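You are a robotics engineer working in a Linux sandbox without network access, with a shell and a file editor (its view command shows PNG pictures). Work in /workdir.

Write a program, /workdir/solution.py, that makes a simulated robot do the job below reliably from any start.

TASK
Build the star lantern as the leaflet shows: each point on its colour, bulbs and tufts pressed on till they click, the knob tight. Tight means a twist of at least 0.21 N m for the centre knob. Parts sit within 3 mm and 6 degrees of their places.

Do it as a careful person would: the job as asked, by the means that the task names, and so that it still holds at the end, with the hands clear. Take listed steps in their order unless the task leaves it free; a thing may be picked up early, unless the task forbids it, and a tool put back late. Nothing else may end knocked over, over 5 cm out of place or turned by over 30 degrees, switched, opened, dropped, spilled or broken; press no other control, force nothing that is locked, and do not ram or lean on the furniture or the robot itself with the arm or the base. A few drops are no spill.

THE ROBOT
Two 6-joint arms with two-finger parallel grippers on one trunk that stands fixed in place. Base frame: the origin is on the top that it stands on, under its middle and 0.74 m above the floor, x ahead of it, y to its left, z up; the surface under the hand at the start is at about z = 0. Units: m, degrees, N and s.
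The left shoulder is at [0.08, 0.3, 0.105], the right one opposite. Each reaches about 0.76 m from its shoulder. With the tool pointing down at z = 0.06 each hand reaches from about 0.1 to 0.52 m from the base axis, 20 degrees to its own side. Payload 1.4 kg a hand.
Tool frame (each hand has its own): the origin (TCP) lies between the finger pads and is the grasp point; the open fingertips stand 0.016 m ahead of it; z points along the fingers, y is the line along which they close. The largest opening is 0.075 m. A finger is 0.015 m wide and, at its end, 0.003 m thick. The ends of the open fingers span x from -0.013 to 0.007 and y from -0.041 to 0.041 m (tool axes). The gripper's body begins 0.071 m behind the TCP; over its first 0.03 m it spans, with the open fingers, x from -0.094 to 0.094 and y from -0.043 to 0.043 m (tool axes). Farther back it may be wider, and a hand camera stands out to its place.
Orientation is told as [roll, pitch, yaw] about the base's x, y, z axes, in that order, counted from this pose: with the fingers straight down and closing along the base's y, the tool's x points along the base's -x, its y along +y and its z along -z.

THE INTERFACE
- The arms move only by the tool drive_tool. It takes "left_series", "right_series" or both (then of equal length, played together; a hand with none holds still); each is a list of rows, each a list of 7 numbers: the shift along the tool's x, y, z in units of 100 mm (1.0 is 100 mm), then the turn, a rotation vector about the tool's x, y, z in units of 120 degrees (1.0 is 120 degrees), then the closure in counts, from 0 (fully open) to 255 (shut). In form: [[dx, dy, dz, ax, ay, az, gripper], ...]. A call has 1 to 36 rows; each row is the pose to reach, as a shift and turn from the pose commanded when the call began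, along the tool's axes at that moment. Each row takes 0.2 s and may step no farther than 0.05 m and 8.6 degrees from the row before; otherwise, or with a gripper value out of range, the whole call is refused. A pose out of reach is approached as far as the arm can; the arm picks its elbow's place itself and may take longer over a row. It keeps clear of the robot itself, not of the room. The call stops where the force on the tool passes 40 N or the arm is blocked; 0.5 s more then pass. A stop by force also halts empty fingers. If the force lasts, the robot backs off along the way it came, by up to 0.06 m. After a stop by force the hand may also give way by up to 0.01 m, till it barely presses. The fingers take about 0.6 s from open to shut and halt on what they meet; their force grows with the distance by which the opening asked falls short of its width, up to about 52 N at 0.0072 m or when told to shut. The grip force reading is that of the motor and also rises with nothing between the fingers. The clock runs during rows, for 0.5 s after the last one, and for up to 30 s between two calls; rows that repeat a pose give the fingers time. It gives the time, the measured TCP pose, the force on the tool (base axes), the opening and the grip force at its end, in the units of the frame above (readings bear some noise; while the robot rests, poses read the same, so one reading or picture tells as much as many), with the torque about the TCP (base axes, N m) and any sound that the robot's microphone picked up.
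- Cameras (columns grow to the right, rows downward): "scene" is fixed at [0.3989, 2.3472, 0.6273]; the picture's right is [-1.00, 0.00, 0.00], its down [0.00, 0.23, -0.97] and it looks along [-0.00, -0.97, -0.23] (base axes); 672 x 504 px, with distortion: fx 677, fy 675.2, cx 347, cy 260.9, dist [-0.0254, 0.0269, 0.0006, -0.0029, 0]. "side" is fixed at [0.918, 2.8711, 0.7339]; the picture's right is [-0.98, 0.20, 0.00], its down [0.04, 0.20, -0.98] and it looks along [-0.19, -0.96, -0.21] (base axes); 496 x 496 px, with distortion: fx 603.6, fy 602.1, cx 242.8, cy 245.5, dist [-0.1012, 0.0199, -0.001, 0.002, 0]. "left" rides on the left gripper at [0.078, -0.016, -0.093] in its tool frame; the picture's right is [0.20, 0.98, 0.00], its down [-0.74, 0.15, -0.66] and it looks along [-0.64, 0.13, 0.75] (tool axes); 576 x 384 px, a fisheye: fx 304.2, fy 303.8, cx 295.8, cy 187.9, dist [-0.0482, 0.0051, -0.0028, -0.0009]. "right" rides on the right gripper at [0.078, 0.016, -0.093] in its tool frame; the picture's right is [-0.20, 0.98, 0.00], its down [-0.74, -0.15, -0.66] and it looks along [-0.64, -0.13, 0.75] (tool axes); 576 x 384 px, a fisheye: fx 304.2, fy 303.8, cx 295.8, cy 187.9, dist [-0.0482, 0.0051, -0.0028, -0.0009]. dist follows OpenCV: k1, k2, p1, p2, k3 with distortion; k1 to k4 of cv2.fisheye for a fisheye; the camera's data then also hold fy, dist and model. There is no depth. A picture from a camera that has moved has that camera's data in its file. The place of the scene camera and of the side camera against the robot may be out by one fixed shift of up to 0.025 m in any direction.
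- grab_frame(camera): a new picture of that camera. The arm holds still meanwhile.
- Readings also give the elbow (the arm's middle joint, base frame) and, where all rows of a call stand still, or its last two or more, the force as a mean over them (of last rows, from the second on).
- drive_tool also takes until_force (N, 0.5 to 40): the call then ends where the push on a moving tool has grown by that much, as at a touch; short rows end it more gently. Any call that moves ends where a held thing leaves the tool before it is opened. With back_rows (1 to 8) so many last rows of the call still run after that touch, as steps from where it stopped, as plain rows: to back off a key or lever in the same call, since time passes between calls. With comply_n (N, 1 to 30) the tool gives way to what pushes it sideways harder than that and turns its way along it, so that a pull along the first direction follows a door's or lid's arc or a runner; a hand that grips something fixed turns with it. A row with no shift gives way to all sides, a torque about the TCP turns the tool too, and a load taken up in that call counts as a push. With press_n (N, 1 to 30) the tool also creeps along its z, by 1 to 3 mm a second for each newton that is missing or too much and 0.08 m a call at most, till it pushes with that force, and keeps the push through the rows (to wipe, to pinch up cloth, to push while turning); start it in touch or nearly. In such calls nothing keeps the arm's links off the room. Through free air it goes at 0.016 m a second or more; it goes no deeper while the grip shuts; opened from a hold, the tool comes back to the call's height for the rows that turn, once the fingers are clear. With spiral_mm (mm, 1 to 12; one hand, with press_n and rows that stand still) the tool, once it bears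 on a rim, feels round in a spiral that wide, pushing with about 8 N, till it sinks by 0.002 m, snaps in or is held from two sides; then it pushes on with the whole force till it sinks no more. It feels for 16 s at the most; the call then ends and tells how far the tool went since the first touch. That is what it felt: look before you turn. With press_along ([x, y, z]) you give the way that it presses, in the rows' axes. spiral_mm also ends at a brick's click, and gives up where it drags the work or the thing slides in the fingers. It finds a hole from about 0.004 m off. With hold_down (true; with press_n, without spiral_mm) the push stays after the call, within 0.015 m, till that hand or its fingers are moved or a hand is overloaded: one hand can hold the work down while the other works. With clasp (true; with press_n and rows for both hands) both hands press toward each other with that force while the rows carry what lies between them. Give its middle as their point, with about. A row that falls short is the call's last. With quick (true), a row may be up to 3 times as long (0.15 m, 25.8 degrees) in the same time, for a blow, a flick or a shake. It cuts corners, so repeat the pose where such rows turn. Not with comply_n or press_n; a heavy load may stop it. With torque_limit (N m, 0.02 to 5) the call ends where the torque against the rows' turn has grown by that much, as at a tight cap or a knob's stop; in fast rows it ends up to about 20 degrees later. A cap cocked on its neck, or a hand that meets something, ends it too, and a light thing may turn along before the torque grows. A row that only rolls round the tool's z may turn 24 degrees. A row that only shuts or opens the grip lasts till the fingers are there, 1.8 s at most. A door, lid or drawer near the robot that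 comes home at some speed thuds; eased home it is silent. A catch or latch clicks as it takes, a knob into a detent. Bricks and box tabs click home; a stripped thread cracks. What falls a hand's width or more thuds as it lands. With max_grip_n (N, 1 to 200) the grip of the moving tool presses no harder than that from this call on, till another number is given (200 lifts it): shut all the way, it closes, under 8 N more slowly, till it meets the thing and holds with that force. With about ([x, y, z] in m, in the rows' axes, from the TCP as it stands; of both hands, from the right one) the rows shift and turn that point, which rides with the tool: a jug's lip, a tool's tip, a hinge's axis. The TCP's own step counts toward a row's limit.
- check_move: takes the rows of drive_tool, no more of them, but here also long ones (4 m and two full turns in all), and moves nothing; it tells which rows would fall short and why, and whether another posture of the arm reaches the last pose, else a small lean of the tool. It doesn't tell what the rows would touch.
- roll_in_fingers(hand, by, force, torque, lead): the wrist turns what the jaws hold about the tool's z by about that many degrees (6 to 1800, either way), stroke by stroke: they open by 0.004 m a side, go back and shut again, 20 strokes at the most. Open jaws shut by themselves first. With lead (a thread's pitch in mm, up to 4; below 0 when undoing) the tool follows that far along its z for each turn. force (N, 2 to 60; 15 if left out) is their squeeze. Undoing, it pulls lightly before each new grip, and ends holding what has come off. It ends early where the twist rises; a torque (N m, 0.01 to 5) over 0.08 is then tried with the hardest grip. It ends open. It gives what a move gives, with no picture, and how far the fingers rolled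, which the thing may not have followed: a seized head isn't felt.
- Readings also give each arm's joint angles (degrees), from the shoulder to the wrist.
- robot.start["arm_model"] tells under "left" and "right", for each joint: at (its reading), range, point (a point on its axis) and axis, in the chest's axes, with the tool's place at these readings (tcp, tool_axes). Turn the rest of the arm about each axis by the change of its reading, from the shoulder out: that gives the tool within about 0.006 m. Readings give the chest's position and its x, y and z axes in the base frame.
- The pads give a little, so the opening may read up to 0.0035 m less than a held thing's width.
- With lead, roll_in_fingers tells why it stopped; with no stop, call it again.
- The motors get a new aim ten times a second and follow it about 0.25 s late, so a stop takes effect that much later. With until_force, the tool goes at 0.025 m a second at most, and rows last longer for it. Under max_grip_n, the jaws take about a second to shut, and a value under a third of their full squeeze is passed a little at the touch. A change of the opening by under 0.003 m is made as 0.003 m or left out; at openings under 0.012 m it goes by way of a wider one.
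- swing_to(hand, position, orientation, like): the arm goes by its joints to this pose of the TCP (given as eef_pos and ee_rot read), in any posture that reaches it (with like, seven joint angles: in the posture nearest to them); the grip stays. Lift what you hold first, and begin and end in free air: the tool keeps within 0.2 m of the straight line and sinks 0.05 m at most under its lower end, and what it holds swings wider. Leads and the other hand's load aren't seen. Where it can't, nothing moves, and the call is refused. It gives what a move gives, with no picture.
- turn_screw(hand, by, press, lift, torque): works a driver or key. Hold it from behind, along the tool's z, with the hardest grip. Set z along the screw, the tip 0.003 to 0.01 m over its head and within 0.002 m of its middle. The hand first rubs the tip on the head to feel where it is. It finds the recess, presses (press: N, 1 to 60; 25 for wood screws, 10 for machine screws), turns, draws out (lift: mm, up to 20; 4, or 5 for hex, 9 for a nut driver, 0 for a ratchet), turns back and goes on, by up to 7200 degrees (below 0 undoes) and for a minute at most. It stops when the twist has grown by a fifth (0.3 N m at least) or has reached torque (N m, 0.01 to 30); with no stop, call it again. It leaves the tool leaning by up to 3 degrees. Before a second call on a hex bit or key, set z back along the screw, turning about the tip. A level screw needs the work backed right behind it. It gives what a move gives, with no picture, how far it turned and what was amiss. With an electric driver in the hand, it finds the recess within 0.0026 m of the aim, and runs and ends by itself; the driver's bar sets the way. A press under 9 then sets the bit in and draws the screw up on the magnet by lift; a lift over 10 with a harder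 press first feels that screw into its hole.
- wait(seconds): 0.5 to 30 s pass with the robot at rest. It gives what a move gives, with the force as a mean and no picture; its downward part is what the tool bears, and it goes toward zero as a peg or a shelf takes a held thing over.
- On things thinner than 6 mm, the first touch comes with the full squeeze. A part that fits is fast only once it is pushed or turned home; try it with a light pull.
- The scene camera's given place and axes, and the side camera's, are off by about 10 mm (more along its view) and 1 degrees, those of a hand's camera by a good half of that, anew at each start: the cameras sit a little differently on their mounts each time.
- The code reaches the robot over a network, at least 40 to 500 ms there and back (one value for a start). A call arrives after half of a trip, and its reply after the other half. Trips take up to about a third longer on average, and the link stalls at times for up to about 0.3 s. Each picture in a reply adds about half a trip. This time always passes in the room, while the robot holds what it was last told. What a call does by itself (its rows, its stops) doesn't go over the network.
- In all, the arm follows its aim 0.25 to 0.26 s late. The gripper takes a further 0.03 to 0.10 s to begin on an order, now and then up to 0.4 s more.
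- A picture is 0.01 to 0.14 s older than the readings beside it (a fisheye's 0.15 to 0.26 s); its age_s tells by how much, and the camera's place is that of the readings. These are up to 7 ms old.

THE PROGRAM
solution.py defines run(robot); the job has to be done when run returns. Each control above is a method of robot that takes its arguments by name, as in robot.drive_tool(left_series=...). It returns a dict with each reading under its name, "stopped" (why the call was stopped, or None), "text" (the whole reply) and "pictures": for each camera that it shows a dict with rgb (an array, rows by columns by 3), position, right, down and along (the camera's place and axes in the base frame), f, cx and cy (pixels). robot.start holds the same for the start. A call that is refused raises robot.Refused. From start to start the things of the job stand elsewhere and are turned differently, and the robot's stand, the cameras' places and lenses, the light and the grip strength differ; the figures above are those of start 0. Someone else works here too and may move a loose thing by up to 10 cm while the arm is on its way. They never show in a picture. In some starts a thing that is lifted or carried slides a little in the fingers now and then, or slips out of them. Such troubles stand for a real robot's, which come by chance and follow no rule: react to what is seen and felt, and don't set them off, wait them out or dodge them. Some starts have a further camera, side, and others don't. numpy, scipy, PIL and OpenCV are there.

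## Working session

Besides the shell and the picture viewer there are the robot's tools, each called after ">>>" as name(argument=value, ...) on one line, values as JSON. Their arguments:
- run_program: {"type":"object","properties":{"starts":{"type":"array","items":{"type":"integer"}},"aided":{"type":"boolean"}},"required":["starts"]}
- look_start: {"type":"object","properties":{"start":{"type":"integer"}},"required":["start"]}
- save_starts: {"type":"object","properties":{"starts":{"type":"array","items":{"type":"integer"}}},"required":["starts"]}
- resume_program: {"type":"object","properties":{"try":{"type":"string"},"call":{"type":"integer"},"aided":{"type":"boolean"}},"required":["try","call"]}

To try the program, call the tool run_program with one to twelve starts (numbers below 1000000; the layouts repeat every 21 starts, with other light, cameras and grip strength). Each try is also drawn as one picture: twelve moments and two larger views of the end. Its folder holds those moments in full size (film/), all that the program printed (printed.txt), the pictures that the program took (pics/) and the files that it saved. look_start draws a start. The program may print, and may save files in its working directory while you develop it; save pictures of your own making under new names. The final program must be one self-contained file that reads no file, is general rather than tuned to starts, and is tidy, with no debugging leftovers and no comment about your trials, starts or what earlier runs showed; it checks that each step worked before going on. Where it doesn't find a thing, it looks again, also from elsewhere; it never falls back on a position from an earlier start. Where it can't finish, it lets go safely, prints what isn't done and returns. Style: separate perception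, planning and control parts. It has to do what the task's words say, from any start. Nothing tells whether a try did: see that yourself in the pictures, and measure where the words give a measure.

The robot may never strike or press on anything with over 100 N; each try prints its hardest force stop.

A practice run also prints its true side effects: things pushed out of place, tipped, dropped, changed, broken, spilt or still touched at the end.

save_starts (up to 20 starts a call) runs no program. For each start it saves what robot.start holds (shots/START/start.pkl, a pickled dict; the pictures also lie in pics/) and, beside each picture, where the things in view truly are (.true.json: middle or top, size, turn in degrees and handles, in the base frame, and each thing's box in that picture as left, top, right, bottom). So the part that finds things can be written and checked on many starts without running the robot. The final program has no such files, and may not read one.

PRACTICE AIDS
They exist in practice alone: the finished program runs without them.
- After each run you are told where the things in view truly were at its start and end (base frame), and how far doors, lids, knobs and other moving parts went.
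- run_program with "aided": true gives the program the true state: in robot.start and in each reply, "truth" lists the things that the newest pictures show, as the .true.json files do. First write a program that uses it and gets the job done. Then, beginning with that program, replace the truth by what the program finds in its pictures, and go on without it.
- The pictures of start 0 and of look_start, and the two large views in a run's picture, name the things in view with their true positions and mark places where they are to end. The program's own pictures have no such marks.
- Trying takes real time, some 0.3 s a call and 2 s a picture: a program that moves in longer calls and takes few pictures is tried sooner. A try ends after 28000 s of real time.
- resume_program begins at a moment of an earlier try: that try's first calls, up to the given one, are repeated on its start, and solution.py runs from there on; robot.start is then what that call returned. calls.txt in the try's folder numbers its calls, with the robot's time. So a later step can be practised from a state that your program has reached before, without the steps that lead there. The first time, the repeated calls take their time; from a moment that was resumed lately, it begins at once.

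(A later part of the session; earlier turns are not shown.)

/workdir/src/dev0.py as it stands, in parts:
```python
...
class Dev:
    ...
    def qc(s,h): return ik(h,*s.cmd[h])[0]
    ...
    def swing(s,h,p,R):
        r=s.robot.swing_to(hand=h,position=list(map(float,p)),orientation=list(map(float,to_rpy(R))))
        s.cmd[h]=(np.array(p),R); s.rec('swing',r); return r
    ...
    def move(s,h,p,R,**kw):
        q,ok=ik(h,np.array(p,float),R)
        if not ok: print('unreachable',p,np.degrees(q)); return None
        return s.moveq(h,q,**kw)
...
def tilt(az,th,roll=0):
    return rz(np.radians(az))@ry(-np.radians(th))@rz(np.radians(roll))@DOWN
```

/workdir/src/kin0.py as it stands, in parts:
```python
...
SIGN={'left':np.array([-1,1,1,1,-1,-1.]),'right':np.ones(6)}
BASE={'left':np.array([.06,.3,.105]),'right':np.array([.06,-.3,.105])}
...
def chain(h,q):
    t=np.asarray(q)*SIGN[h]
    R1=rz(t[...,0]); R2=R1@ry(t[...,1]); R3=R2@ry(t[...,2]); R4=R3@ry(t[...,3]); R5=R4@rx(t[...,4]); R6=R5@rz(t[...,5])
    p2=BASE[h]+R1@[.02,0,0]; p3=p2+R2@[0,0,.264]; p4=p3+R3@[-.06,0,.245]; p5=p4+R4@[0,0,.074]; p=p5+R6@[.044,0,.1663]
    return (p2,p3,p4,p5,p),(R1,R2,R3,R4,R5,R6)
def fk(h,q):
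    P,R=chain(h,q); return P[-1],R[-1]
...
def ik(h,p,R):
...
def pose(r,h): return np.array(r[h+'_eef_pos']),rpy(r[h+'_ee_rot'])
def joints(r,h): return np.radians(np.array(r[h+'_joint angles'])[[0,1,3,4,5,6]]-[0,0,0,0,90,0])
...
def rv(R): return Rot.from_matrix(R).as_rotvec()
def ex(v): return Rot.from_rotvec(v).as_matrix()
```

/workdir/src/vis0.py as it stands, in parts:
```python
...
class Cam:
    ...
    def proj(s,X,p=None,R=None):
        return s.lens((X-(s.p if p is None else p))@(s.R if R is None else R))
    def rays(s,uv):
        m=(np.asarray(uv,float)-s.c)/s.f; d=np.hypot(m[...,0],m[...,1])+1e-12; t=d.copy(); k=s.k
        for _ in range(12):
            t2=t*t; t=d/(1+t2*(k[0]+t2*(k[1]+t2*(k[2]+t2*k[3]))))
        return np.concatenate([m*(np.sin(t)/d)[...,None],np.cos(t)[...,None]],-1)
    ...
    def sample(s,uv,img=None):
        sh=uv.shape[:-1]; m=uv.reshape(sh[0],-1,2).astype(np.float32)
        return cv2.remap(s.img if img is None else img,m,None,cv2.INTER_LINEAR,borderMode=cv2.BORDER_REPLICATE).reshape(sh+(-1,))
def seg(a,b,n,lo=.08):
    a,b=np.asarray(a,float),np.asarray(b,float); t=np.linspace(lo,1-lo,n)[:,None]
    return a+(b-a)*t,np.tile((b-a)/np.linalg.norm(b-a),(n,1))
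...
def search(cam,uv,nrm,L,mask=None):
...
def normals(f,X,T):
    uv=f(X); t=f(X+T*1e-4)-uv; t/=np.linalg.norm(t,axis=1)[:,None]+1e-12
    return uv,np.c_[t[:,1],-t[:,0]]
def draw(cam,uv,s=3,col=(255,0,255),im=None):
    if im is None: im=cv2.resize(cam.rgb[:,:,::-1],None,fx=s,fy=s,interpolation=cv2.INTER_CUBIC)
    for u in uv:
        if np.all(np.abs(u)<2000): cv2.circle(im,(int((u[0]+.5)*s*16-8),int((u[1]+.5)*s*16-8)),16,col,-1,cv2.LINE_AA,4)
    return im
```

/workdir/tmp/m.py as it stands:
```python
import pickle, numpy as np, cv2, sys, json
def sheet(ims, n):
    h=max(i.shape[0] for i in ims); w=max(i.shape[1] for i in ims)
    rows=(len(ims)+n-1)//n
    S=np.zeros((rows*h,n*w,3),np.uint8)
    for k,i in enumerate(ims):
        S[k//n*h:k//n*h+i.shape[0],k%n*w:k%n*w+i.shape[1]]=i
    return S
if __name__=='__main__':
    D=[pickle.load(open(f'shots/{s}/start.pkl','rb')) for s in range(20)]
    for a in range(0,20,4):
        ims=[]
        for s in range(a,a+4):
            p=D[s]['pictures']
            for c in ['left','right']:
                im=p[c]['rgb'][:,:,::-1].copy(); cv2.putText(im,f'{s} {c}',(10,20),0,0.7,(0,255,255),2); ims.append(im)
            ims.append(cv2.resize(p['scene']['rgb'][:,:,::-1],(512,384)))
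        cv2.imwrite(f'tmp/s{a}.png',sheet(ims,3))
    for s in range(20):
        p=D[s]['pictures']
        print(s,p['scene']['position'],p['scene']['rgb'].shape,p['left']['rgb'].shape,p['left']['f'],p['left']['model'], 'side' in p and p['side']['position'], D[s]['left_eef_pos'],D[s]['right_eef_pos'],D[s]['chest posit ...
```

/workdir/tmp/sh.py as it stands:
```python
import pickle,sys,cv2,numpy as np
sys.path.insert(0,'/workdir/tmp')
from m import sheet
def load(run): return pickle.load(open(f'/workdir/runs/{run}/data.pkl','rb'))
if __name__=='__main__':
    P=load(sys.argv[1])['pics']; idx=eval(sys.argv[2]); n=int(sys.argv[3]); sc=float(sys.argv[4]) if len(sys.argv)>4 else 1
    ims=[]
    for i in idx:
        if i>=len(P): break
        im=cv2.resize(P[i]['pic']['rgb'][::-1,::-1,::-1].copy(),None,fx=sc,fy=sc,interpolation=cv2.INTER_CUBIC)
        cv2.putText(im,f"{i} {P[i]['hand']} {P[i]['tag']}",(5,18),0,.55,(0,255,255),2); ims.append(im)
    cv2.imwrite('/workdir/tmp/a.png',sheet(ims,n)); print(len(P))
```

```bash
cd /workdir; python - <<'E'
import sys; sys.path[:0]=['tmp','src']
from sh import load
from kin0 import *
for run,i in [('006_start5',24),('006_start2',28)]:
    L=load(run)['log']
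    for k in (i-1,i):
        l=L[k]; print(np.degrees(l['cmd']['left']).round(1),fk('left',l['cmd']['left'])[0], np.degrees(joints(l['r'],'left')),l['r']['left_eef_pos'],l['r']['t'])
    t=L[i]['r']['text']; print(t[t.find('right_elbow'):][:700])
# folded postures that were fine
for run in ['006_start5','006_start2','006_start8','006_start1']:
    L=load(run)['log']; n={'006_start5':24,'006_start2':28}.get(run,999)
    for l in L[:n]:
        for h in SIGN:
            q=l['cmd'][h]
            if q[2]>np.radians(125): print(run,h,np.degrees(q).round(),np.round(fk(h,q)[0],3))
E
```

```text
[-12.9 -16.8 104.8  81.7 -13.2 -56.5] [0.2614 0.3438 0.1816] [-13.1 -17.1 105.3  81.7 -12.9 -54.4] [0.2583, 0.3438, 0.1798] 75.2
[  0.1 -41.5 136.5  60.1  -1.1   2.6] [0.2158 0.2947 0.1048] [ -1.7 -38.8 132.5  64.1  -1.6  -2.7] [0.2132, 0.3019, 0.1159] 77.4
right_elbow: [-0.005, -0.3, 0.3549]
left joints allow a turn about the tool's z of: [0.0, -110.0]
chest position: [0.0001, 0.0001, 0.1049]
chest axes: [[1.0, 0.0, 0.0], [0.0, 1.0, 0.0], [0.0, 0.0, 1.0]]
[  1.3 -31.1 129.5  43.7 -14.8 -16.1] [0.3067 0.2637 0.1408] [  2.  -30.6 128.8  44.6 -13.5 -15.1] [0.306, 0.2638, 0.141] 81.5
[ 64.7 -68.7 142.8  69.4  11.4  -0.9] [0.1326 0.2253 0.1091] [ 29.1 -47.7 134.5  53.7  -4.4 -10.4] [0.2197, 0.2052, 0.1433] 83.0
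right_elbow: [-0.0039, -0.3009, 0.3552]
left joints allow a turn about the tool's z of: [110.0, -130.0]
chest position: [0.0001, 0.0, 0.1049]
chest axes: [[1.0, 0.0, 0.0], [0.0, 1.0, 0.0], [0.0, 0.0, 1.0]]
006_start5 left [ 11. -46. 135.  66.  17.  38.] [0.208 0.294 0.123]
006_start5 left [ 50. -23. 128.  45.  -2.  12.] [0.212 0.1   0.112]
006_start5 left [ 89. -56. 136.  68.  13.  19.] [0.085 0.175 0.133]
006_start5 left [-13. -36. 131.  69. -14. -43.] [0.211 0.323 0.117]
006_start5 left [  1. -29. 128.  59.   9.  18.] [0.252 0.308 0.117]
006_start5 left [ 33. -45. 138.  65. -32. -43.] [0.142 0.172 0.114]
006_start2 left [ 76. -50. 132.  73.  -4. -14.] [0.088 0.187 0.134]
006_start2 left [ 41. -42. 140.  42.  22.  39.] [0.251 0.183 0.122]
006_start2 left [ 57. -30. 126.  73. -20. -55.] [0.129 0.155 0.125]
006_start2 left [ 17. -60. 139.  60.  -1.  19.] [0.195 0.241 0.138]
006_start2 left [  1. -31. 130.  44. -15. -16.] [0.307 0.264 0.141]
006_start8 left [ 15. -31. 135.  34.  -1.   3.] [0.315 0.227 0.123]
006_start8 left [  3. -36. 129.  56. -18. -37.] [0.265 0.263 0.14 ]
006_start8 left [ 21. -24. 125.  51.  12.  14.] [0.291 0.238 0.126]
006_start8 left [ 25. -44. 134.  53.  18.  21.] [0.246 0.252 0.137]
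006_start8 left [ -1. -35. 140.  41. -29. -28.] [0.28  0.243 0.105]
006_start8 right [115. -48. 129.  72.  23.  49.] [ 0.031 -0.158  0.153]
006_start8 right [ 70. -45. 126.  66.  -6. -26.] [ 0.116 -0.146  0.164]
006_start8 right [ 34. -21. 131.  33.  -4.  -2.] [ 0.291 -0.132  0.106]
006_start8 right [ 39. -13. 128.  23. -23. -30.] [ 0.297 -0.053  0.115]
006_start8 right [ 53. -28. 129.  52.  -6.  -9.] [ 0.183 -0.118  0.12 ]
006_start8 right [ 57. -34. 133.  50.   0.  23.] [ 0.161 -0.111  0.118]
006_start1 left [ 79. -61. 133.  73.   6.   9.] [0.091 0.198 0.145]
006_start1 left [ 58. -23. 126.  49. -19. -30.] [0.163 0.071 0.124]
006_start1 left [ 60. -33. 130.  79. -16. -76.] [0.122 0.182 0.109]
006_start1 left [ 69. -31. 135.  50.  32.  46.] [0.191 0.127 0.105]
```

```bash
cd /workdir; cp solution.py tmp/gather1.py; cat > solution.py <<'E'
import sys,os; sys.path[:0]=['/workdir/src','/workdir/tmp']
from dev0 import *
import time
def run(robot):
    s=int(os.getcwd().split('start')[-1]); rng=np.random.default_rng(s)
    d=Dev(robot); h='left' if s%2 else 'right'; o='left' if h=='right' else 'right'; sg=1 if h=='left' else -1
    d.move(o,[.12,-.55*sg,.15],tilt(-70*sg,0),hold=2)
    d.move(h,[.25,.2*sg,.14],tilt(-20*sg,0),hold=2)
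    out=[]; t0=time.time()
    while len(out)<450:
        if rng.random()<.5: p=np.array([rng.uniform(-.03,.2),sg*rng.uniform(-.1,.18),rng.uniform(.01,.16)])
        else:
            a=rng.uniform(-2,1)*sg; p=BASE[h]+rng.uniform(.08,.25)*np.array([np.cos(a),np.sin(a),0]); p[2]=rng.uniform(.01,.16)
        az=np.degrees(np.arctan2(*(p-BASE[h])[1::-1]))+rng.uniform(-1,1)*rng.choice([30,110]); R=tilt(az,rng.uniform(-20,35))
        q,ok=ik(h,p,R)
        if not ok: continue
        q0=d.qc(h); qs=q0+(q-q0)*np.linspace(0,1,37)[1:,None]; P,RR=fk(h,qs); p0,R0=d.cmd[h]
        rows=[list(map(float,np.r_[R0.T@(p-p0)*10,np.degrees(rv(R0.T@R))/120,0])) for p,R in zip(P,RR)]
        try: r=robot.check_move(**{h+'_series':rows}); out.append((qs,r['text']))
        except robot.Refused as e: print(e)
        if len(out)<3: print({k:v for k,v in r.items()})
    print(time.time()-t0)
    pickle.dump((h,out),open('chk.pkl','wb'))
    # swing to where it stands
    for k in range(2):
        p,R=pose(d.r,h); t=d.r['t']; r=d.swing(h,p,R); print(r['t']-t,np.array(r[h+'_eef_pos'])-p,r['text'][-200:])
E
```

```text
(no output)
```

>>> run_program(starts=[2,3], aided=true)

```text
start 2: the program ran to its end; ended at 53 s after 454 calls; force stops 0; side effects: none; picture: runs/007_start2/film.png
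truly, at the start (base frame, m): star frame middle [0.475, 0.17, 0.039], turned -130.0 degrees; red star point middle [0.644, 0.362, 0.032], turned 40.0 degrees; yellow star point middle [0.36, -0.051, 0.032], turned -39.0 degrees; green star point middle [0.744, 0.295, 0.032], turned 54.0 degrees; blue star point middle [0.546, 0.474, 0.032], turned 44.0 degrees; white star point middle [0.299, -0.149, 0.032], turned -41.0 degrees; centre rosette middle [0.217, -0.249, 0.009], turned -120.0 degrees; lantern bulb middle [0.211, 0.133, 0.022], turned -159.0 degrees; lantern bulb middle [0.172, 0.118, 0.022], turned -159.0 degrees; lantern bulb middle [0.133, 0.103, 0.022], turned -159.0 degrees; lantern bulb middle [0.094, 0.087, 0.022], turned -159.0 degrees; lantern bulb middle [0.055, 0.072, 0.022], turned -159.0 degrees; tinsel tuft middle [0.272, 0.061, 0.014], turned -153.0 degrees; tinsel tuft middle [0.245, 0.004, 0.014], turned -136.0 degrees; tinsel tuft middle [0.193, -0.019, 0.014], turned -122.0 degrees; tinsel tuft middle [0.233, -0.064, 0.014], turned -99.0 degrees
truly, at the end (base frame, m): star frame middle [0.475, 0.17, 0.039], turned -130.0 degrees; red star point middle [0.644, 0.362, 0.032], turned 40.0 degrees; yellow star point middle [0.36, -0.051, 0.032], turned -39.0 degrees; green star point middle [0.744, 0.295, 0.032], turned 54.0 degrees; blue star point middle [0.546, 0.474, 0.032], turned 44.0 degrees; white star point middle [0.299, -0.149, 0.032], turned -41.0 degrees; centre rosette middle [0.217, -0.249, 0.009], turned -120.0 degrees; lantern bulb middle [0.211, 0.133, 0.022], turned -159.0 degrees; lantern bulb middle [0.172, 0.118, 0.022], turned -159.0 degrees; lantern bulb middle [0.133, 0.103, 0.022], turned -159.0 degrees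; lantern bulb middle [0.094, 0.087, 0.022], turned -159.0 degrees; lantern bulb middle [0.055, 0.072, 0.022], turned -159.0 degrees; tinsel tuft middle [0.272, 0.061, 0.014], turned -153.0 degrees; tinsel tuft middle [0.245, 0.004, 0.014], turned -136.0 degrees; tinsel tuft middle [0.193, -0.019, 0.014], turned -122.0 degrees; tinsel tuft middle [0.233, -0.064, 0.014], turned -99.0 degrees
0.051, 0.032], 'size': [0.126, 0.079, 0.063], 'yaw': -39.0, 'tilt': 0, 'foot_top_z': [0.0, 0.063]}, {'name': 'green star point', 'centre': [0.744, 0.295, 0.032], 'size': [0.126, 0.079, 0.063], 'yaw': 54.0, 'tilt': 0, 'foot_top_z': [0.0, 0.063]}, {'name': 'blue star point', 'centre': [0.546, 0.474, 0.032], 'size': [0.126, 0.079, 0.063], 'yaw': 44.0, 'tilt': 0, 'foot_top_z': [0.0, 0.063]}, {'name': 'white star point', 'centre': [0.299, -0.149, 0.032], 'size': [0.126, 0.079, 0.063], 'yaw': -41.0, 'tilt': 0, 'foot_top_z': [0.0, 0.063]}, {'name': 'centre rosette', 'centre': [0.217, -0.249, 0.009], 'size': [0.088, 0.084, 0.018], 'yaw': -120.0, 'tilt': 0, 'foot_top_z': [0.0, 0.018]}, {'name': 'lantern bulb', 'centre': [0.211, 0.133, 0.022], 'size': [0.018, 0.018, 0.032], 'yaw': -159.0, 'tilt': 0, 'foot_top_z': [0.006, 0.038]}, {'name': 'lantern bulb', 'centre': [0.172, 0.118, 0.022], 'size': [0.018, 0.018, 0.032], 'yaw': -159.0, 'tilt': 0, 'foot_top_z': [0.006, 0.038]}, {'name': 'lantern bulb', 'centre': [0.133, 0.103, 0.022], 'size': [0.018, 0.018, 0.032], 'yaw': -159.0, 'tilt': 0, 'foot_top_z': [0.006, 0.038]}, {'name': 'lantern bulb', 'centre': [0.094, 0.087, 0.022], 'size': [0.018, 0.018, 0.032], 'yaw': -159.0, 'tilt': 0, 'foot_top_z': [0.006, 0.038]}, {'name': 'lantern bulb', 'centre': [0.055, 0.072, 0.022], 'size': [0.018, 0.018, 0.032], 'yaw': -159.0, 'tilt': 0, 'foot_top_z': [0.006,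 0.038]}, {'name': 'tinsel tuft', 'centre': [0.272, 0.061, 0.014], 'size': [0.027, 0.027, 0.028], 'yaw': -153.0, 'tilt': 0, 'foot_top_z': [0.0, 0.029]}, {'name': 'tinsel tuft', 'centre': [0.245, 0.004, 0.014], 'size': [0.027, 0.027, 0.028], 'yaw': -136.0, 'tilt': 0, 'foot_top_z': [0.0, 0.029]}, {'name': 'tinsel tuft', 'centre': [0.193, -0.019, 0.014], 'size': [0.027, 0.027, 0.028], 'yaw': -122.0, 'tilt': 0, 'foot_top_z': [0.0, 0.029]}, {'name': 'tinsel tuft', 'centre': [0.233, -0.064, 0.014], 'size': [0.027, 0.027, 0.028], 'yaw': -99.0, 'tilt': 0, 'foot_top_z': [0.0, 0.029]}], 'pictures': {}}
62.160075187683105
47.1 [-0.0019 -0.0006 -0.0016] right_joint angles: [26.9, -2.6, 0.0, 103.8, 79.3, 89.2, 6.3]
right_elbow: [0.067, -0.2959, 0.369]
chest position: [0.0001, 0.0, 0.1049]
chest axes: [[1.0, 0.0, 0.0], [0.0, 1.0, 0.0], [0.0, 0.0, 1.0]]
0.8999999999999986 [0.0001 0.0001 0.0002] right_joint angles: [26.9, -2.6, 0.0, 103.8, 79.3, 89.2, 6.3]
right_elbow: [0.067, -0.2959, 0.369]
chest position: [0.0001, 0.0, 0.1049]
chest axes: [[1.0, 0.0, 0.0], [0.0, 1.0, 0.0], [0.0, 0.0, 1.0]]

start 3: the program ran to its end; ended at 206 s after 454 calls; force stops 0; side effects: none; picture: runs/007_start3/film.png
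truly, at the start (base frame, m): star frame middle [0.477, 0.171, 0.039], turned -131.0 degrees; red star point middle [0.636, 0.372, 0.032], turned 54.0 degrees; yellow star point middle [0.356, -0.035, 0.032], turned -34.0 degrees; green star point middle [0.773, 0.258, 0.032], turned 47.0 degrees; blue star point middle [0.562, 0.464, 0.032], turned 54.0 degrees; white star point middle [0.279, -0.119, 0.032], turned -42.0 degrees; centre rosette middle [0.2, -0.263, 0.009], turned -104.0 degrees; lantern bulb middle [0.225, 0.082, 0.022], turned -143.0 degrees; lantern bulb middle [0.192, 0.057, 0.022], turned -143.0 degrees; lantern bulb middle [0.158, 0.032, 0.022], turned -143.0 degrees; lantern bulb middle [0.124, 0.007, 0.022], turned -143.0 degrees; lantern bulb middle [0.091, -0.018, 0.022], turned -143.0 degrees; tinsel tuft middle [0.27, 0.244, 0.014], turned -122.0 degrees; tinsel tuft middle [0.265, 0.052, 0.014], turned -143.0 degrees; tinsel tuft middle [0.146, 0.112, 0.014], turned -120.0 degrees; tinsel tuft middle [0.184, -0.035, 0.014], turned -122.0 degrees
truly, at the end (base frame, m): star frame middle [0.477, 0.171, 0.039], turned -131.0 degrees; red star point middle [0.636, 0.372, 0.032], turned 54.0 degrees; yellow star point middle [0.356, -0.035, 0.032], turned -34.0 degrees; green star point middle [0.773, 0.258, 0.032], turned 47.0 degrees; blue star point middle [0.562, 0.464, 0.032], turned 54.0 degrees; white star point middle [0.279, -0.119, 0.032], turned -42.0 degrees; centre rosette middle [0.2, -0.263, 0.009], turned -104.0 degrees; lantern bulb middle [0.225, 0.082, 0.022], turned -143.0 degrees; lantern bulb middle [0.192, 0.057, 0.022], turned -143.0 degrees; lantern bulb middle [0.158, 0.032, 0.022], turned -143.0 degrees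; lantern bulb middle [0.124, 0.007, 0.022], turned -143.0 degrees; lantern bulb middle [0.091, -0.018, 0.022], turned -143.0 degrees; tinsel tuft middle [0.27, 0.244, 0.014], turned -122.0 degrees; tinsel tuft middle [0.265, 0.052, 0.014], turned -143.0 degrees; tinsel tuft middle [0.146, 0.112, 0.014], turned -120.0 degrees; tinsel tuft middle [0.184, -0.035, 0.014], turned -122.0 degrees
035, 0.032], 'size': [0.126, 0.079, 0.063], 'yaw': -34.0, 'tilt': 0, 'foot_top_z': [0.0, 0.063]}, {'name': 'green star point', 'centre': [0.773, 0.258, 0.032], 'size': [0.126, 0.079, 0.063], 'yaw': 47.0, 'tilt': 0, 'foot_top_z': [0.0, 0.063]}, {'name': 'blue star point', 'centre': [0.562, 0.464, 0.032], 'size': [0.126, 0.079, 0.063], 'yaw': 54.0, 'tilt': 0, 'foot_top_z': [0.0, 0.063]}, {'name': 'white star point', 'centre': [0.279, -0.119, 0.032], 'size': [0.126, 0.079, 0.063], 'yaw': -42.0, 'tilt': 0, 'foot_top_z': [0.0, 0.063]}, {'name': 'centre rosette', 'centre': [0.2, -0.263, 0.009], 'size': [0.088, 0.084, 0.018], 'yaw': -104.0, 'tilt': 0, 'foot_top_z': [0.0, 0.018]}, {'name': 'lantern bulb', 'centre': [0.225, 0.082, 0.022], 'size': [0.018, 0.018, 0.032], 'yaw': -143.0, 'tilt': 0, 'foot_top_z': [0.006, 0.038]}, {'name': 'lantern bulb', 'centre': [0.192, 0.057, 0.022], 'size': [0.018, 0.018, 0.032], 'yaw': -143.0, 'tilt': 0, 'foot_top_z': [0.006, 0.038]}, {'name': 'lantern bulb', 'centre': [0.158, 0.032, 0.022], 'size': [0.018, 0.018, 0.032], 'yaw': -143.0, 'tilt': 0, 'foot_top_z': [0.006, 0.038]}, {'name': 'lantern bulb', 'centre': [0.124, 0.007, 0.022], 'size': [0.018, 0.018, 0.032], 'yaw': -143.0, 'tilt': 0, 'foot_top_z': [0.006, 0.038]}, {'name': 'lantern bulb', 'centre': [0.091, -0.018, 0.022], 'size': [0.018, 0.018, 0.032], 'yaw': -143.0, 'tilt': 0, 'foot_top_z': [0.006, 0.038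]}, {'name': 'tinsel tuft', 'centre': [0.27, 0.244, 0.014], 'size': [0.027, 0.027, 0.028], 'yaw': -122.0, 'tilt': 0, 'foot_top_z': [0.0, 0.029]}, {'name': 'tinsel tuft', 'centre': [0.265, 0.052, 0.014], 'size': [0.027, 0.027, 0.028], 'yaw': -143.0, 'tilt': 0, 'foot_top_z': [0.0, 0.029]}, {'name': 'tinsel tuft', 'centre': [0.146, 0.112, 0.014], 'size': [0.027, 0.027, 0.028], 'yaw': -120.0, 'tilt': 0, 'foot_top_z': [0.0, 0.029]}, {'name': 'tinsel tuft', 'centre': [0.184, -0.035, 0.014], 'size': [0.027, 0.027, 0.028], 'yaw': -122.0, 'tilt': 0, 'foot_top_z': [0.0, 0.029]}], 'pictures': {}}
131.46523523330688
200.4 [-0.003   0.0014 -0.0008]  [-7.6, 25.3, 0.0, 75.1, 82.1, 89.7, 1.1]
right_elbow: [0.1919, -0.318, 0.3441]
chest position: [-0.0001, 0.0001, 0.105]
chest axes: [[1.0, 0.0, 0.0], [0.0, 1.0, 0.0], [0.0, 0.0, 1.0]]
stops so far: 1
1.0999999999999943 [ 0.0001 -0.0001  0.0001]  [-7.6, 25.3, 0.0, 75.1, 82.1, 89.7, 1.1]
right_elbow: [0.1919, -0.318, 0.3441]
chest position: [-0.0001, 0.0001, 0.105]
chest axes: [[1.0, 0.0, 0.0], [0.0, 1.0, 0.0], [0.0, 0.0, 1.0]]
stops so far: 1
```

```bash
cd /workdir; python - <<'E'
import sys,pickle,re,collections; sys.path[:0]=['tmp','src']
from kin0 import *
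for s in (2,3):
    h,out=pickle.load(open(f'runs/007_start{s}/chk.pkl','rb'))
    C=collections.Counter()
    for qs,t in out:
        t=t.split('truth')[0]; C[re.sub(r'-?\d+\.?\d*','#',t)[:200]]+=1
    for k,v in C.most_common(8): print(v,repr(k))
    print([t[:600] for q,t in out if 'short' in t][:2])
E
```

```text
299 'every row is in reach'
18 "right hand would fall short: row # (row #: the arm would meet the robot's body; short by # m and # degrees; no clear posture reaches the last pose from here; it does with the tool turned by [#, #, #] "
14 "right hand would fall short: row #, #, #, #, #, # (row #: the arm would meet the robot's body; short by # m and # degrees; no clear posture reaches the last pose from here; it does with the tool turne"
10 "right hand would fall short: row #, #, #, #, #, # (row #: the arm would meet the robot's body; short by # m and # degrees; no clear posture reaches the last pose from here)"
10 "right hand would fall short: row #, #, #, # (row #: the arm would meet the robot's body; short by # m and # degrees; no clear posture reaches the last pose from here; it does with the tool turned by ["
9 "right hand would fall short: row #, # (row #: the arm would meet the robot's body; short by # m and # degrees; no clear posture reaches the last pose from here; it does with the tool turned by [#, #, "
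7 "right hand would fall short: row #, #, #, #, #, #, #, # (row #: the arm would meet the robot's body; short by # m and # degrees; no clear posture reaches the last pose from here; it does with the tool"
7 "right hand would fall short: row #, #, # (row #: the arm would meet the robot's body; short by # m and # degrees; no clear posture reaches the last pose from here; it does with the tool turned by [#, "
["right hand would fall short: row 28, 29, 30, 31, 32, 33, 34, 35, 36 (row 28: the arm would meet the robot's body; short by 0.009 m and 3.0 degrees; no clear posture reaches the last pose from here; it does with the tool turned by [4.0, 14.0, -2.0] degrees about the base axes)", "right hand would fall short: row 29, 30, 31, 32, 33, 34, 35, 36 (row 29: the arm would meet the robot's body; short by 0.003 m and 1.0 degrees; no clear posture reaches the last pose from here; it does with the tool turned by [4.0, 14.0, 5.0] degrees about the base axes)"]
322 'every row is in reach'
10 "left hand would fall short: row #, #, #, #, #, #, # (row #: the arm would meet the robot's body; short by # m and # degrees; no clear posture reaches the last pose from here)"
10 "left hand would fall short: row #, # (row #: the arm would meet the robot's body; short by # m and # degrees; no clear posture reaches the last pose from here; it does with the tool turned by [#, #, #"
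9 "left hand would fall short: row #, #, #, #, #, #, #, #, # (row #: the arm would meet the robot's body; short by # m and # degrees; no clear posture reaches the last pose from here)"
9 "left hand would fall short: row # (row #: the arm would meet the robot's body; short by # m and # degrees; no clear posture reaches the last pose from here; it does with the tool turned by [#, #, #] d"
7 "left hand would fall short: row #, #, #, #, #, # (row #: the arm would meet the robot's body; short by # m and # degrees; no clear posture reaches the last pose from here)"
7 "left hand would fall short: row #, #, #, # (row #: the arm would meet the robot's body; short by # m and # degrees; no clear posture reaches the last pose from here; it does with the tool turned by [#"
7 "left hand would fall short: row #, #, #, #, # (row #: the arm would meet the robot's body; short by # m and # degrees; no clear posture reaches the last pose from here; it does with the tool turned by"
["left hand would fall short: row 31, 32, 33, 34, 35, 36 (row 31: the arm would meet the robot's body; short by 0.003 m and 1.0 degrees; no clear posture reaches the last pose from here)", "left hand would fall short: row 28, 29, 30, 31, 32, 33, 34, 35, 36 (row 28: the arm would meet the robot's body; short by 0.006 m and 2.0 degrees; no clear posture reaches the last pose from here)"]
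```

```bash
cd /workdir; cat > tmp/selfcol.py <<'E'
import sys,pickle,re,collections; sys.path[:0]=['tmp','src']
from kin0 import *
B=[];OK=[]
for s in (2,3):
    h,out=pickle.load(open(f'runs/007_start{s}/chk.pkl','rb'))
    for qs,t in out:
        m=re.search(r"\(row (\d+): the arm would meet the robot's body",t)
        if m: k=int(m[1])-1; B.append((h,(qs[k]+qs[k-1])/2)); OK.append((h,qs[k-1]))
        elif 'every' in t: OK.append((h,qs[-1]))
def sd(p,a,b):
    t=np.clip((p-a)@(b-a)/((b-a)@(b-a)),0,1); return np.linalg.norm(p-a-t*(b-a))
def feats(h,q):
    P,R=chain(h,q); sg=1 if h=='left' else -1
    cam=P[4]+R[5]@[.078,-.016*sg,-.093]
    f=dict(cam_base=sd(cam,BASE[h]*[1,1,0],BASE[h]),cam_up=sd(cam,P[0],P[1]),cam_mast=np.hypot(*cam[:2]),tcp_mast=np.hypot(*P[4][:2]),tcp_base=np.hypot(*(P[4]-BASE[h])[:2]))
    pl=[P[4]+R[5]@[x,y,-.075] for x in(-.094,.01) for y in(-.045,.045)]
    f['pl_mast']=min(np.hypot(*p[:2]) for p in pl); f['pl_base']=min(np.hypot(*(p-BASE[h])[:2]) for p in pl); f['z']=P[4][2]; f['camz']=cam[2]
    f['mot']=np.hypot(*(P[3]+R[3]@[-.07,0,0])[:2])
    return f
if __name__=='__main__':
    print(list(feats(*B[0])))
    F=np.array([list(feats(*b).values()) for b in B]); G=np.array([list(feats(*b).values()) for b in OK])
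    print('ok min',G.min(0).round(3)); print('ok 2%',np.percentile(G,2,0).round(3))
    rest=np.ones(len(F),bool)
    for name,col,th in [('cam_base',0,.08),('cam_up',1,.08),('pl_mast',5,.08),('cam_mast',2,.08),('tcp_mast',3,.09),('pl_base',6,.08),('tcp_base',4,.1)]:
        m=rest&(F[:,col]<th); print(name,m.sum(),np.percentile(F[m,col],[0,10,50,90,100]).round(3) if m.any() else ''); rest&=~m
    print(F[rest].round(3)[:20],rest.sum())
E
python tmp/selfcol.py
```

```text
['cam_base', 'cam_up', 'cam_mast', 'tcp_mast', 'tcp_base', 'pl_mast', 'pl_base', 'z', 'camz', 'mot']
ok min [0.054 0.045 0.006 0.046 0.08  0.002 0.029 0.011 0.055 0.005]
ok 2% [0.074 0.052 0.035 0.065 0.099 0.014 0.062 0.018 0.079 0.027]
cam_base 47 [0.053 0.067 0.075 0.079 0.08 ]
cam_up 55 [0.045 0.05  0.062 0.072 0.079]
pl_mast 149 [0.001 0.012 0.039 0.06  0.079]
cam_mast 2 [0.021 0.022 0.025 0.028 0.029]
tcp_mast 0 
pl_base 17 [0.05  0.06  0.067 0.077 0.078]
tcp_base 0 
[[0.154 0.144 0.372 0.311 0.135 0.209 0.091 0.04  0.146 0.227]
 [0.184 0.17  0.241 0.155 0.162 0.083 0.129 0.024 0.072 0.141]
 [0.179 0.162 0.188 0.166 0.14  0.122 0.095 0.104 0.204 0.142]
 [0.155 0.139 0.438 0.346 0.125 0.277 0.092 0.046 0.104 0.418]
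 [0.105 0.098 0.204 0.159 0.185 0.11  0.122 0.028 0.061 0.127]
 [0.189 0.173 0.132 0.157 0.16  0.105 0.116 0.043 0.123 0.119]
 [0.192 0.174 0.225 0.303 0.126 0.26  0.094 0.05  0.117 0.325]
 [0.124 0.11  0.266 0.177 0.158 0.088 0.11  0.028 0.112 0.108]
 [0.128 0.114 0.21  0.168 0.143 0.109 0.092 0.051 0.119 0.097]] 9
```

```bash
cd /workdir; cat > tmp/fing0.py <<'E'
import sys; sys.path[:0]=['tmp','src']
from vis0 import *
from sh import load
P=load('005_start0')['pics']; e=P[1]; cam=Cam(e['pic']); p,R=pose(e['r'],'right'); cp=R.T@(cam.p-p); cR=R.T@cam.R; print(cp,cR.T)
def tri(obs,s):
    A=np.zeros((3,3));b=np.zeros(3)
    for w,uv in obs:
        d=cR@cam.rays(uv); o=cp-[0,s*w/2,0]; M=np.eye(3)-np.outer(d,d); A+=M;b+=M@o
    return np.linalg.solve(A,b)*1000*[1,s,1]
for n,s,o in [('tip',-1,[(219.5,173.5),(279,163)]),('E',-1,[(229.5,190),(288,181)]),('B',-1,[(193.5,216.5),(260.5,207)]),('C',-1,[(139,290),(204,293.5)]),('D',-1,[(129,325),(197,333)]),('G',-1,[(175.5,305),(260,303)]),('F',-1,[(245,332.5),(302.5,329)]),
  ('tip',1,[(386.5,145.5),(321.5,155)]),('B',1,[(416.5,185),(342.5,195)]),('C',1,[(501,262.5),(414,286)]),('D',1,[(508.5,283.5),(418.5,307)]),('G',1,[(451,300),(347,323)])]:
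    print(n,s,tri(list(zip([.075,.016],o)),s).round(1))
E
python tmp/fing0.py
```

```text
[ 0.0772  0.0166 -0.0937] [[-0.2024  0.9793 -0.0021]
 [-0.7387 -0.1541 -0.6562]
 [-0.643  -0.1313  0.7546]]
tip -1 [-1.7 -0.7 18.1]
E -1 [-11.5  -2.7  16.4]
B -1 [ -0.4   5.2 -10.6]
C -1 [ -3.7  23.9 -45.1]
D -1 [ -3.1  23.6 -60.7]
G -1 [  0.5   1.9 -52.7]
F -1 [-60.3   0.4 -37.2]
tip 1 [-0.1  4.4 16.3]
B 1 [-2.2 10.5 -9.4]
C 1 [  1.4  26.6 -54.1]
D 1 [  1.1  26.4 -61.2]
G 1 [  0.9   6.7 -61.5]
```

```bash
cd /workdir; cat > tmp/fing1.py <<'E'
import sys,pickle; sys.path[:0]=['tmp','src']
from vis0 import *
from sh import load
from m import sheet
from scipy.optimize import least_squares
NOM={}
for h,sg in(('left',1),('right',-1)):
    R=np.array([[.203*sg,.979,0],[-.7385,.153*sg,-.6567],[-.643,.133*sg,.754]]).T; u,_,v=np.linalg.svd(R); NOM[h]=(np.array([.078,-.016*sg,-.093]),u@v)
def sets(runs):
    S=[]
    for run in runs:
        P=load(run)['pics']
        for h in SIGN:
            g={}
            for e in P:
                if e['hand']==h: g.setdefault(round(e['r'][h+'_opening']/.004),[]).append(e)
            G=[]
            for k,es in g.items():
                if len(es)<3 or k<3: continue
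                pic=dict(es[0]['pic']); pic['rgb']=np.mean([e['pic']['rgb'] for e in es],0).astype(np.float32); G.append((np.mean([e['r'][h+'_opening'] for e in es]),Cam(pic)))
            if G: S.append((run,h,G))
    return S
# vertices (x, outward, z) mm
V0=dict(A=[0,0,16],A2=[0,2.5,16],B=[-1,8,-10],C=[0,26,-50],E=[-11,0,16],F=[-60,2,-37],G=[0,3,-52])
def edges(V,w,cp):
    X=[];T=[];N=[]
    for s in(-1,1):
        v={k:np.array([a[0],s*(a[1]+w*500),a[2]])/1000 for k,a in V.items()}
        L=[('A2','B',10,1),('B','C',14,1)]
        d=w/2-s*cp[1]
        if d>.012: L+=[('A','E',5,-1),('E','F',16,-1)]
        elif d<-.006: L+=[('A','G',16,-1)]
        for a,b,n,o in L:
            x,t=seg(v[a],v[b],n,.12); X.append(x);T.append(t*o*s)
        x,t=seg(v['A'],v['A2'],1,.5); X.append(x);T.append(t*s)
    return np.vstack(X),np.vstack(T)
def signed(cam,uv,n,L):
    o=np.arange(-L-1,L+1.01,.5); v=cam.sample(uv[:,None]+n[:,None]*o[:,None]).mean(2); g=v[:,2:]-v[:,:-2]; o=o[1:-1]
    dark=np.clip((120-v[:,:-2])/40,0,1); i=(g*dark)[:,1:-1].argmax(1)+1; r=np.arange(len(i)); a,b,c=g[r,i-1],g[r,i],g[r,i+1]
    return o[i]+np.clip(.25*(a-c)/(a-2*b+c-1e-9),-.5,.5),b
def mount(h,x): return NOM[h][0]+x[:3],ex(x[3:])@NOM[h][1]
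def meas(V,h,x,G,L):
    p,R=mount(h,x); M=[]
    for w,cam in G:
        X,T=edges(V,w,p); uv,n=normals(lambda x:cam.proj(x,p,R),X,T); d,st=signed(cam,uv,n,L); M.append((w,cam,p,uv+n*d[:,None],n,st>4))
    return M
def res(V,h,x,M):
    p,R=mount(h,x); return np.concatenate([((cam.proj(edges(V,w,p0)[0],p,R)-uv)*n).sum(1)*ok for w,cam,p0,uv,n,ok in M])
SG=np.array([.004]*3+[.01]*3)
def fitm(V,h,G,x=np.zeros(6),Ls=(30,20,10,5,3,2)):
    for L in Ls:
        M=meas(V,h,x,G,L); x=least_squares(lambda x:np.r_[res(V,h,x,M),x/SG*L*.1],x,loss='cauchy',f_scale=L*.2,x_scale=SG).x
    return x,M
if __name__=='__main__':
    S=sets(['006_start2','006_start8','006_start1','006_start5','005_start0']); print([(r,h,len(G)) for r,h,G in S])
    V=V0; xs=[fitm(V,h,G)[0] for r,h,G in S]
    def un(y): 
        V={k:y[3*i:3*i+3] for i,k in enumerate(V0)}; return V,y[21:].reshape(-1,6)*SG
    y0=np.array(list(V0.values()),float).ravel(); y=np.r_[y0,(np.array(xs)/SG).ravel()]
    for L in (4,3,2,2):
        V,xs=un(y); Ms=[meas(V,h,x,G,L) for (r,h,G),x in zip(S,xs)]
        def f(y):
            V,xs=un(y); return np.concatenate([res(V,h,x,M) for (r,h,G),x,M in zip(S,xs,Ms)]+[y[21:]*.3,(y[:21]-y0)*.05,[y[1]*10]])
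        o=least_squares(f,y,loss='cauchy',f_scale=.5,max_nfev=12); y=o.x; print(L,np.median(np.abs(o.fun)))
    V,xs=un(y); print({k:v.round(2).tolist() for k,v in V.items()}); print(np.c_[xs[:,:3]*1000,np.degrees(xs[:,3:])].round(2))
    pickle.dump((V,{(r,h):x for (r,h,G),x in zip(S,xs)}),open('tmp/fing.pkl','wb'))
    ims=[]
    for (r,h,G),x in list(zip(S,xs))[:2]:
        for w,cam in G[:3]:
            p,R=mount(h,x); cam.rgb=cam.rgb.astype(np.uint8); ims.append(draw(cam,cam.proj(edges(V,w,p)[0],p,R),1.5)[150:,90:780])
    cv2.imwrite('tmp/a.png',sheet(ims,2))
E
time python tmp/fing1.py
```

```text
[('006_start2', 'left', 5), ('006_start2', 'right', 5), ('006_start8', 'left', 5), ('006_start8', 'right', 4), ('006_start1', 'left', 5), ('006_start5', 'left', 5), ('005_start0', 'left', 1), ('005_start0', 'right', 1)]
4 0.12384500805104601
3 0.11669329770500157
2 0.10877857348809067
2 0.10628471590876279
{'A': [6.83, -0.35, 15.18], 'A2': [4.68, 3.21, 14.4], 'B': [4.83, 7.55, -10.76], 'C': [4.78, 24.36, -50.97], 'E': [-8.89, -0.28, 14.91], 'F': [-55.49, 2.39, -38.11], 'G': [3.97, 3.12, -52.02]}
[[-0.35 -1.25  4.07  0.26  0.02 -0.14]
 [-2.47 -1.46 -0.03  0.77  0.02 -0.15]
 [ 0.66 -3.06 -3.5  -0.23 -0.39  0.5 ]
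 [-3.53  1.15  1.07  0.87  0.34 -0.56]
 [-8.26  3.41 15.82 -0.34  0.23  0.18]
 [-9.05  2.67  4.76  0.44 -0.73 -0.12]
 [-4.58 -0.29 -7.2   0.33 -0.26  0.15]
 [ 3.12  0.03 -0.77  0.64  0.26  0.38]]
real	0m18.957s
user	0m21.651s
sys	0m0.404s
```

View /workdir/tmp/a.png

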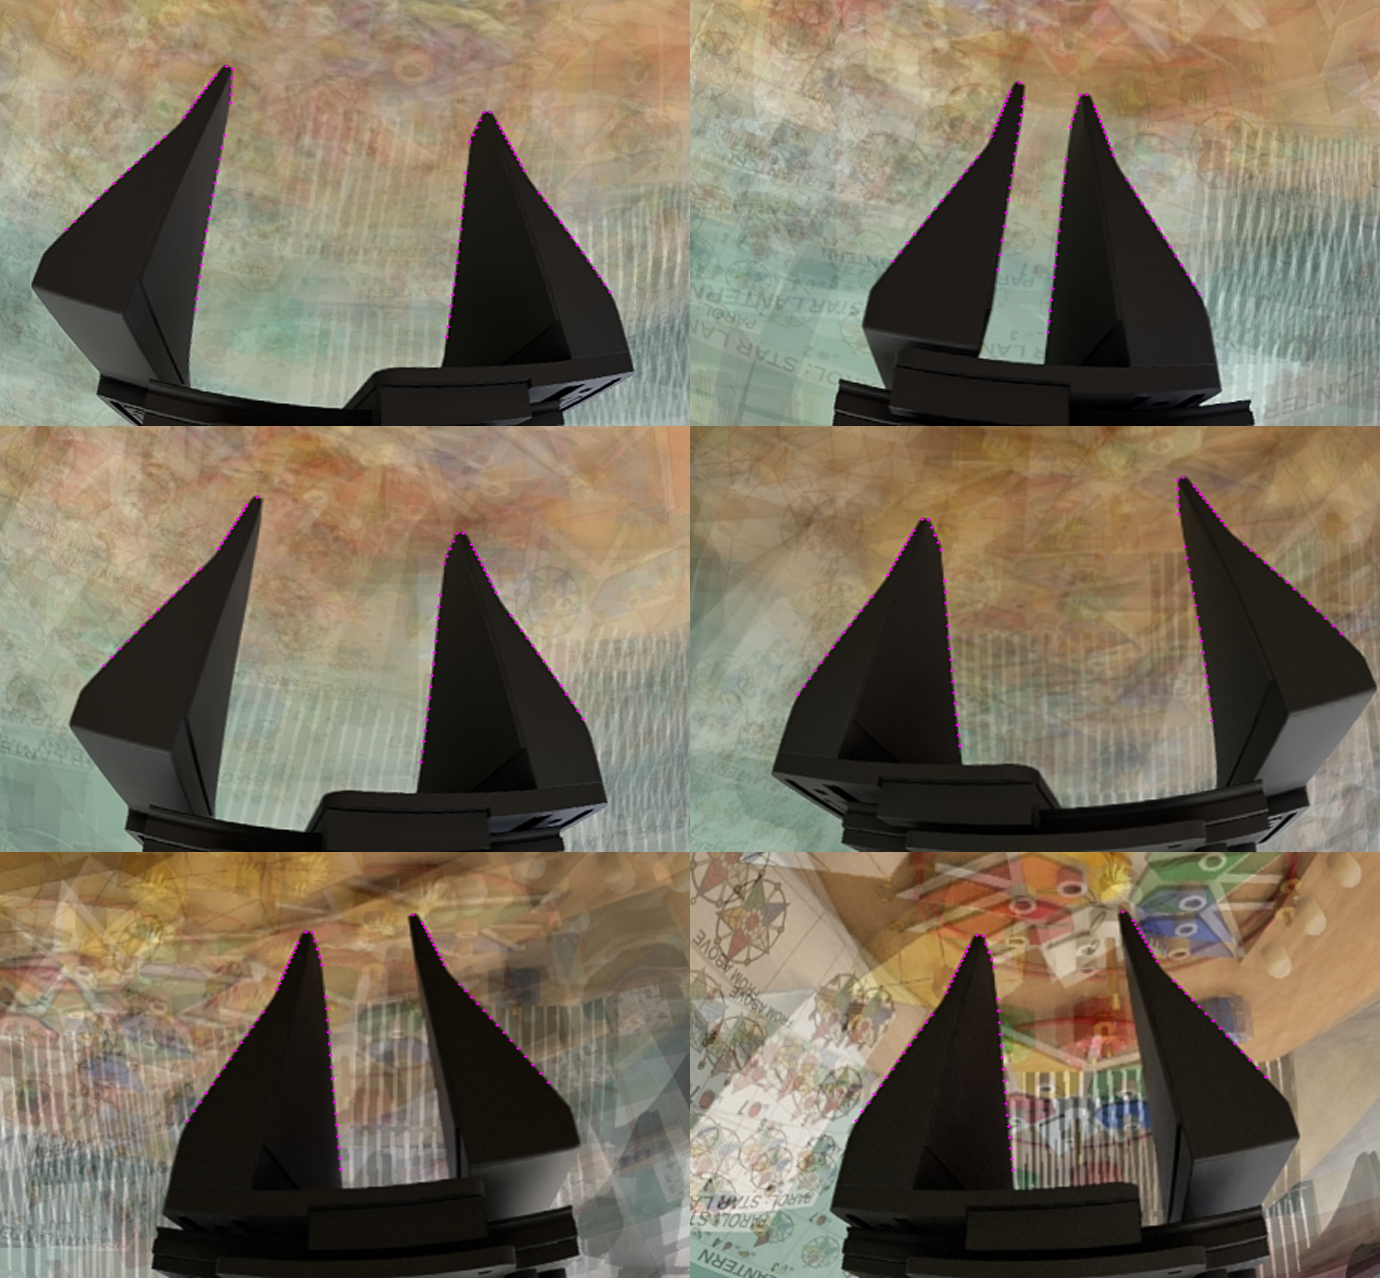

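```bash
cd /workdir
cat > tmp/fing2.py <<'E'
import sys; sys.path[:0]=['tmp','src']
from fing1 import *
V,_=pickle.load(open('tmp/fing.pkl','rb')); X=[]; M=[]
for s in range(23):
    d=pickle.load(open(f'shots/{s}/start.pkl','rb'))
    for h in SIGN:
        cam=Cam(d['pictures'][h]); x,m=fitm(V,h,[(.075,cam)],Ls=(45,30,20,10,5,3,2)); r=np.median(np.abs(res(V,h,x,m)))
        if r<.3: X.append(x)
        else: print(s,h,r)
        p,R=pose(d,h); M.append(np.r_[R.T@(cam.p-p)-NOM[h][0],rv(R.T@cam.R@NOM[h][1].T)])
X=np.array(X)*([1000]*3+[57.3]*3); print(len(X),X.mean(0),X.std(0),np.abs(X).max(0))
M=np.array(M)*([1000]*3+[57.3]*3); print(M[::2].mean(0),M[1::2].mean(0),M.std(0))
print(d['pictures']['left']['position'],d['pictures']['left']['right'],d['left_eef_pos'],d['left_ee_rot'])
E
python tmp/fing2.py; python -c "
import pickle; d=pickle.load(open('/workdir/tmp/ba.pkl','rb')); print({k:round(float(v),1) for k,v in (d[0] if isinstance(d,(tuple,list)) else d).items()})"
```

```text
46 [-2.8568  0.0002  1.7933 -0.0292 -0.0415 -0.0995] [5.04   3.4069 4.8349 0.3924 0.3321 0.2991] [12.8358  8.1799 15.827   0.9371  0.7746  0.6864]
[-0.4589  0.0817 -0.9958 -0.0147  0.0072 -0.0175] [-0.6215  0.0801 -0.5029 -0.0045  0.0001 -0.0147] [0.5995 0.5536 0.4108 0.0657 0.0545 0.0493]
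[0.3204 0.2789 0.2115] [-0.2088  0.9779 -0.0083] [0.3979, 0.2944, 0.1164] [-0.6, 0.5, 0.3]
{'R': 157.2, 'rin': 74.2, 'zb': 5.5, 'pt': 137.3, 'px': 57.4, 'py': 34.6, 'ix': 26.4, 'iy': 12.1, 'zp': 11.2, 'sx': 66.2, 'sro': 8.8, 'sri': 5.3, 'sz': 23.3, 'rr': 134.9, 'rt': 2.9, 'rz': 2.3, 'tr': 135.2, 'tb': 8.9, 'tz': 10.7, 'pr': 2.5, 'pz': 21.1, 'hr': 14.0, 'hz': 19.6, 'cr': 3.7, 'cz': 77.0, 'sw': 5.1, 'szp': 4.2}
```

```bash
cd /workdir; cat > tmp/col0.py <<'E'
import sys,pickle; sys.path[:0]=['tmp','src']
from vis0 import *
from sh import load
def wood(rgb):
    l=np.log(cv2.GaussianBlur(rgb,(0,0),1)[::4,::4].astype(float)+8).reshape(-1,3); f=np.c_[l[:,0]-l[:,1],l[:,2]-l[:,1],l[:,1]]; c=np.array([.3,-.4])
    for _ in range(4):
        m=(np.linalg.norm(f[:,:2]-c,axis=1)<.15)&(f[:,2]>4); c=np.median(f[m,:2],0)
    return np.r_[np.median(f[m],0),m.mean(),f[m].std(0)]
W=[]
for s in range(23):
    d=pickle.load(open(f'shots/{s}/start.pkl','rb'))
    for h in SIGN: W.append(wood(d['pictures'][h]['rgb']))
W=np.array(W); print(W.mean(0),W.std(0),W.min(0),W.max(0),sep='\n')
for run in ['006_start2','006_start8']:
    P=load(run)['pics']
    for h in SIGN:
        W=np.array([wood(e['pic']['rgb']) for e in P if e['hand']==h]); print(run,h,W.mean(0),W.std(0)[:3])
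E
python tmp/col0.py; python tmp/sh.py 006_start8 "[5,9,14,20,25,33,62,66,70,75,80,85]" 3 1
```

```text
[ 0.2462 -0.3899  4.9029  0.4181  0.0328  0.0396  0.1606]
[0.0273 0.0395 0.1306 0.0591 0.0073 0.0063 0.03  ]
[ 0.1948 -0.4943  4.5951  0.2454  0.0208  0.0283  0.112 ]
[ 0.3242 -0.33    5.1705  0.5163  0.044   0.0592  0.208 ]
006_start2 left [ 0.2201 -0.3489  5.0422  0.3484  0.0331  0.04    0.1759] [0.0161 0.0189 0.1008]
006_start2 right [ 0.2637 -0.3852  4.8479  0.3562  0.0339  0.0481  0.1922] [0.0098 0.0227 0.0684]
006_start8 left [ 0.2687 -0.3906  4.9377  0.3501  0.0362  0.0401  0.172 ] [0.0165 0.0166 0.0902]
006_start8 right [ 0.3056 -0.4392  4.681   0.3482  0.0356  0.048   0.1811] [0.02   0.0292 0.1108]
90
```

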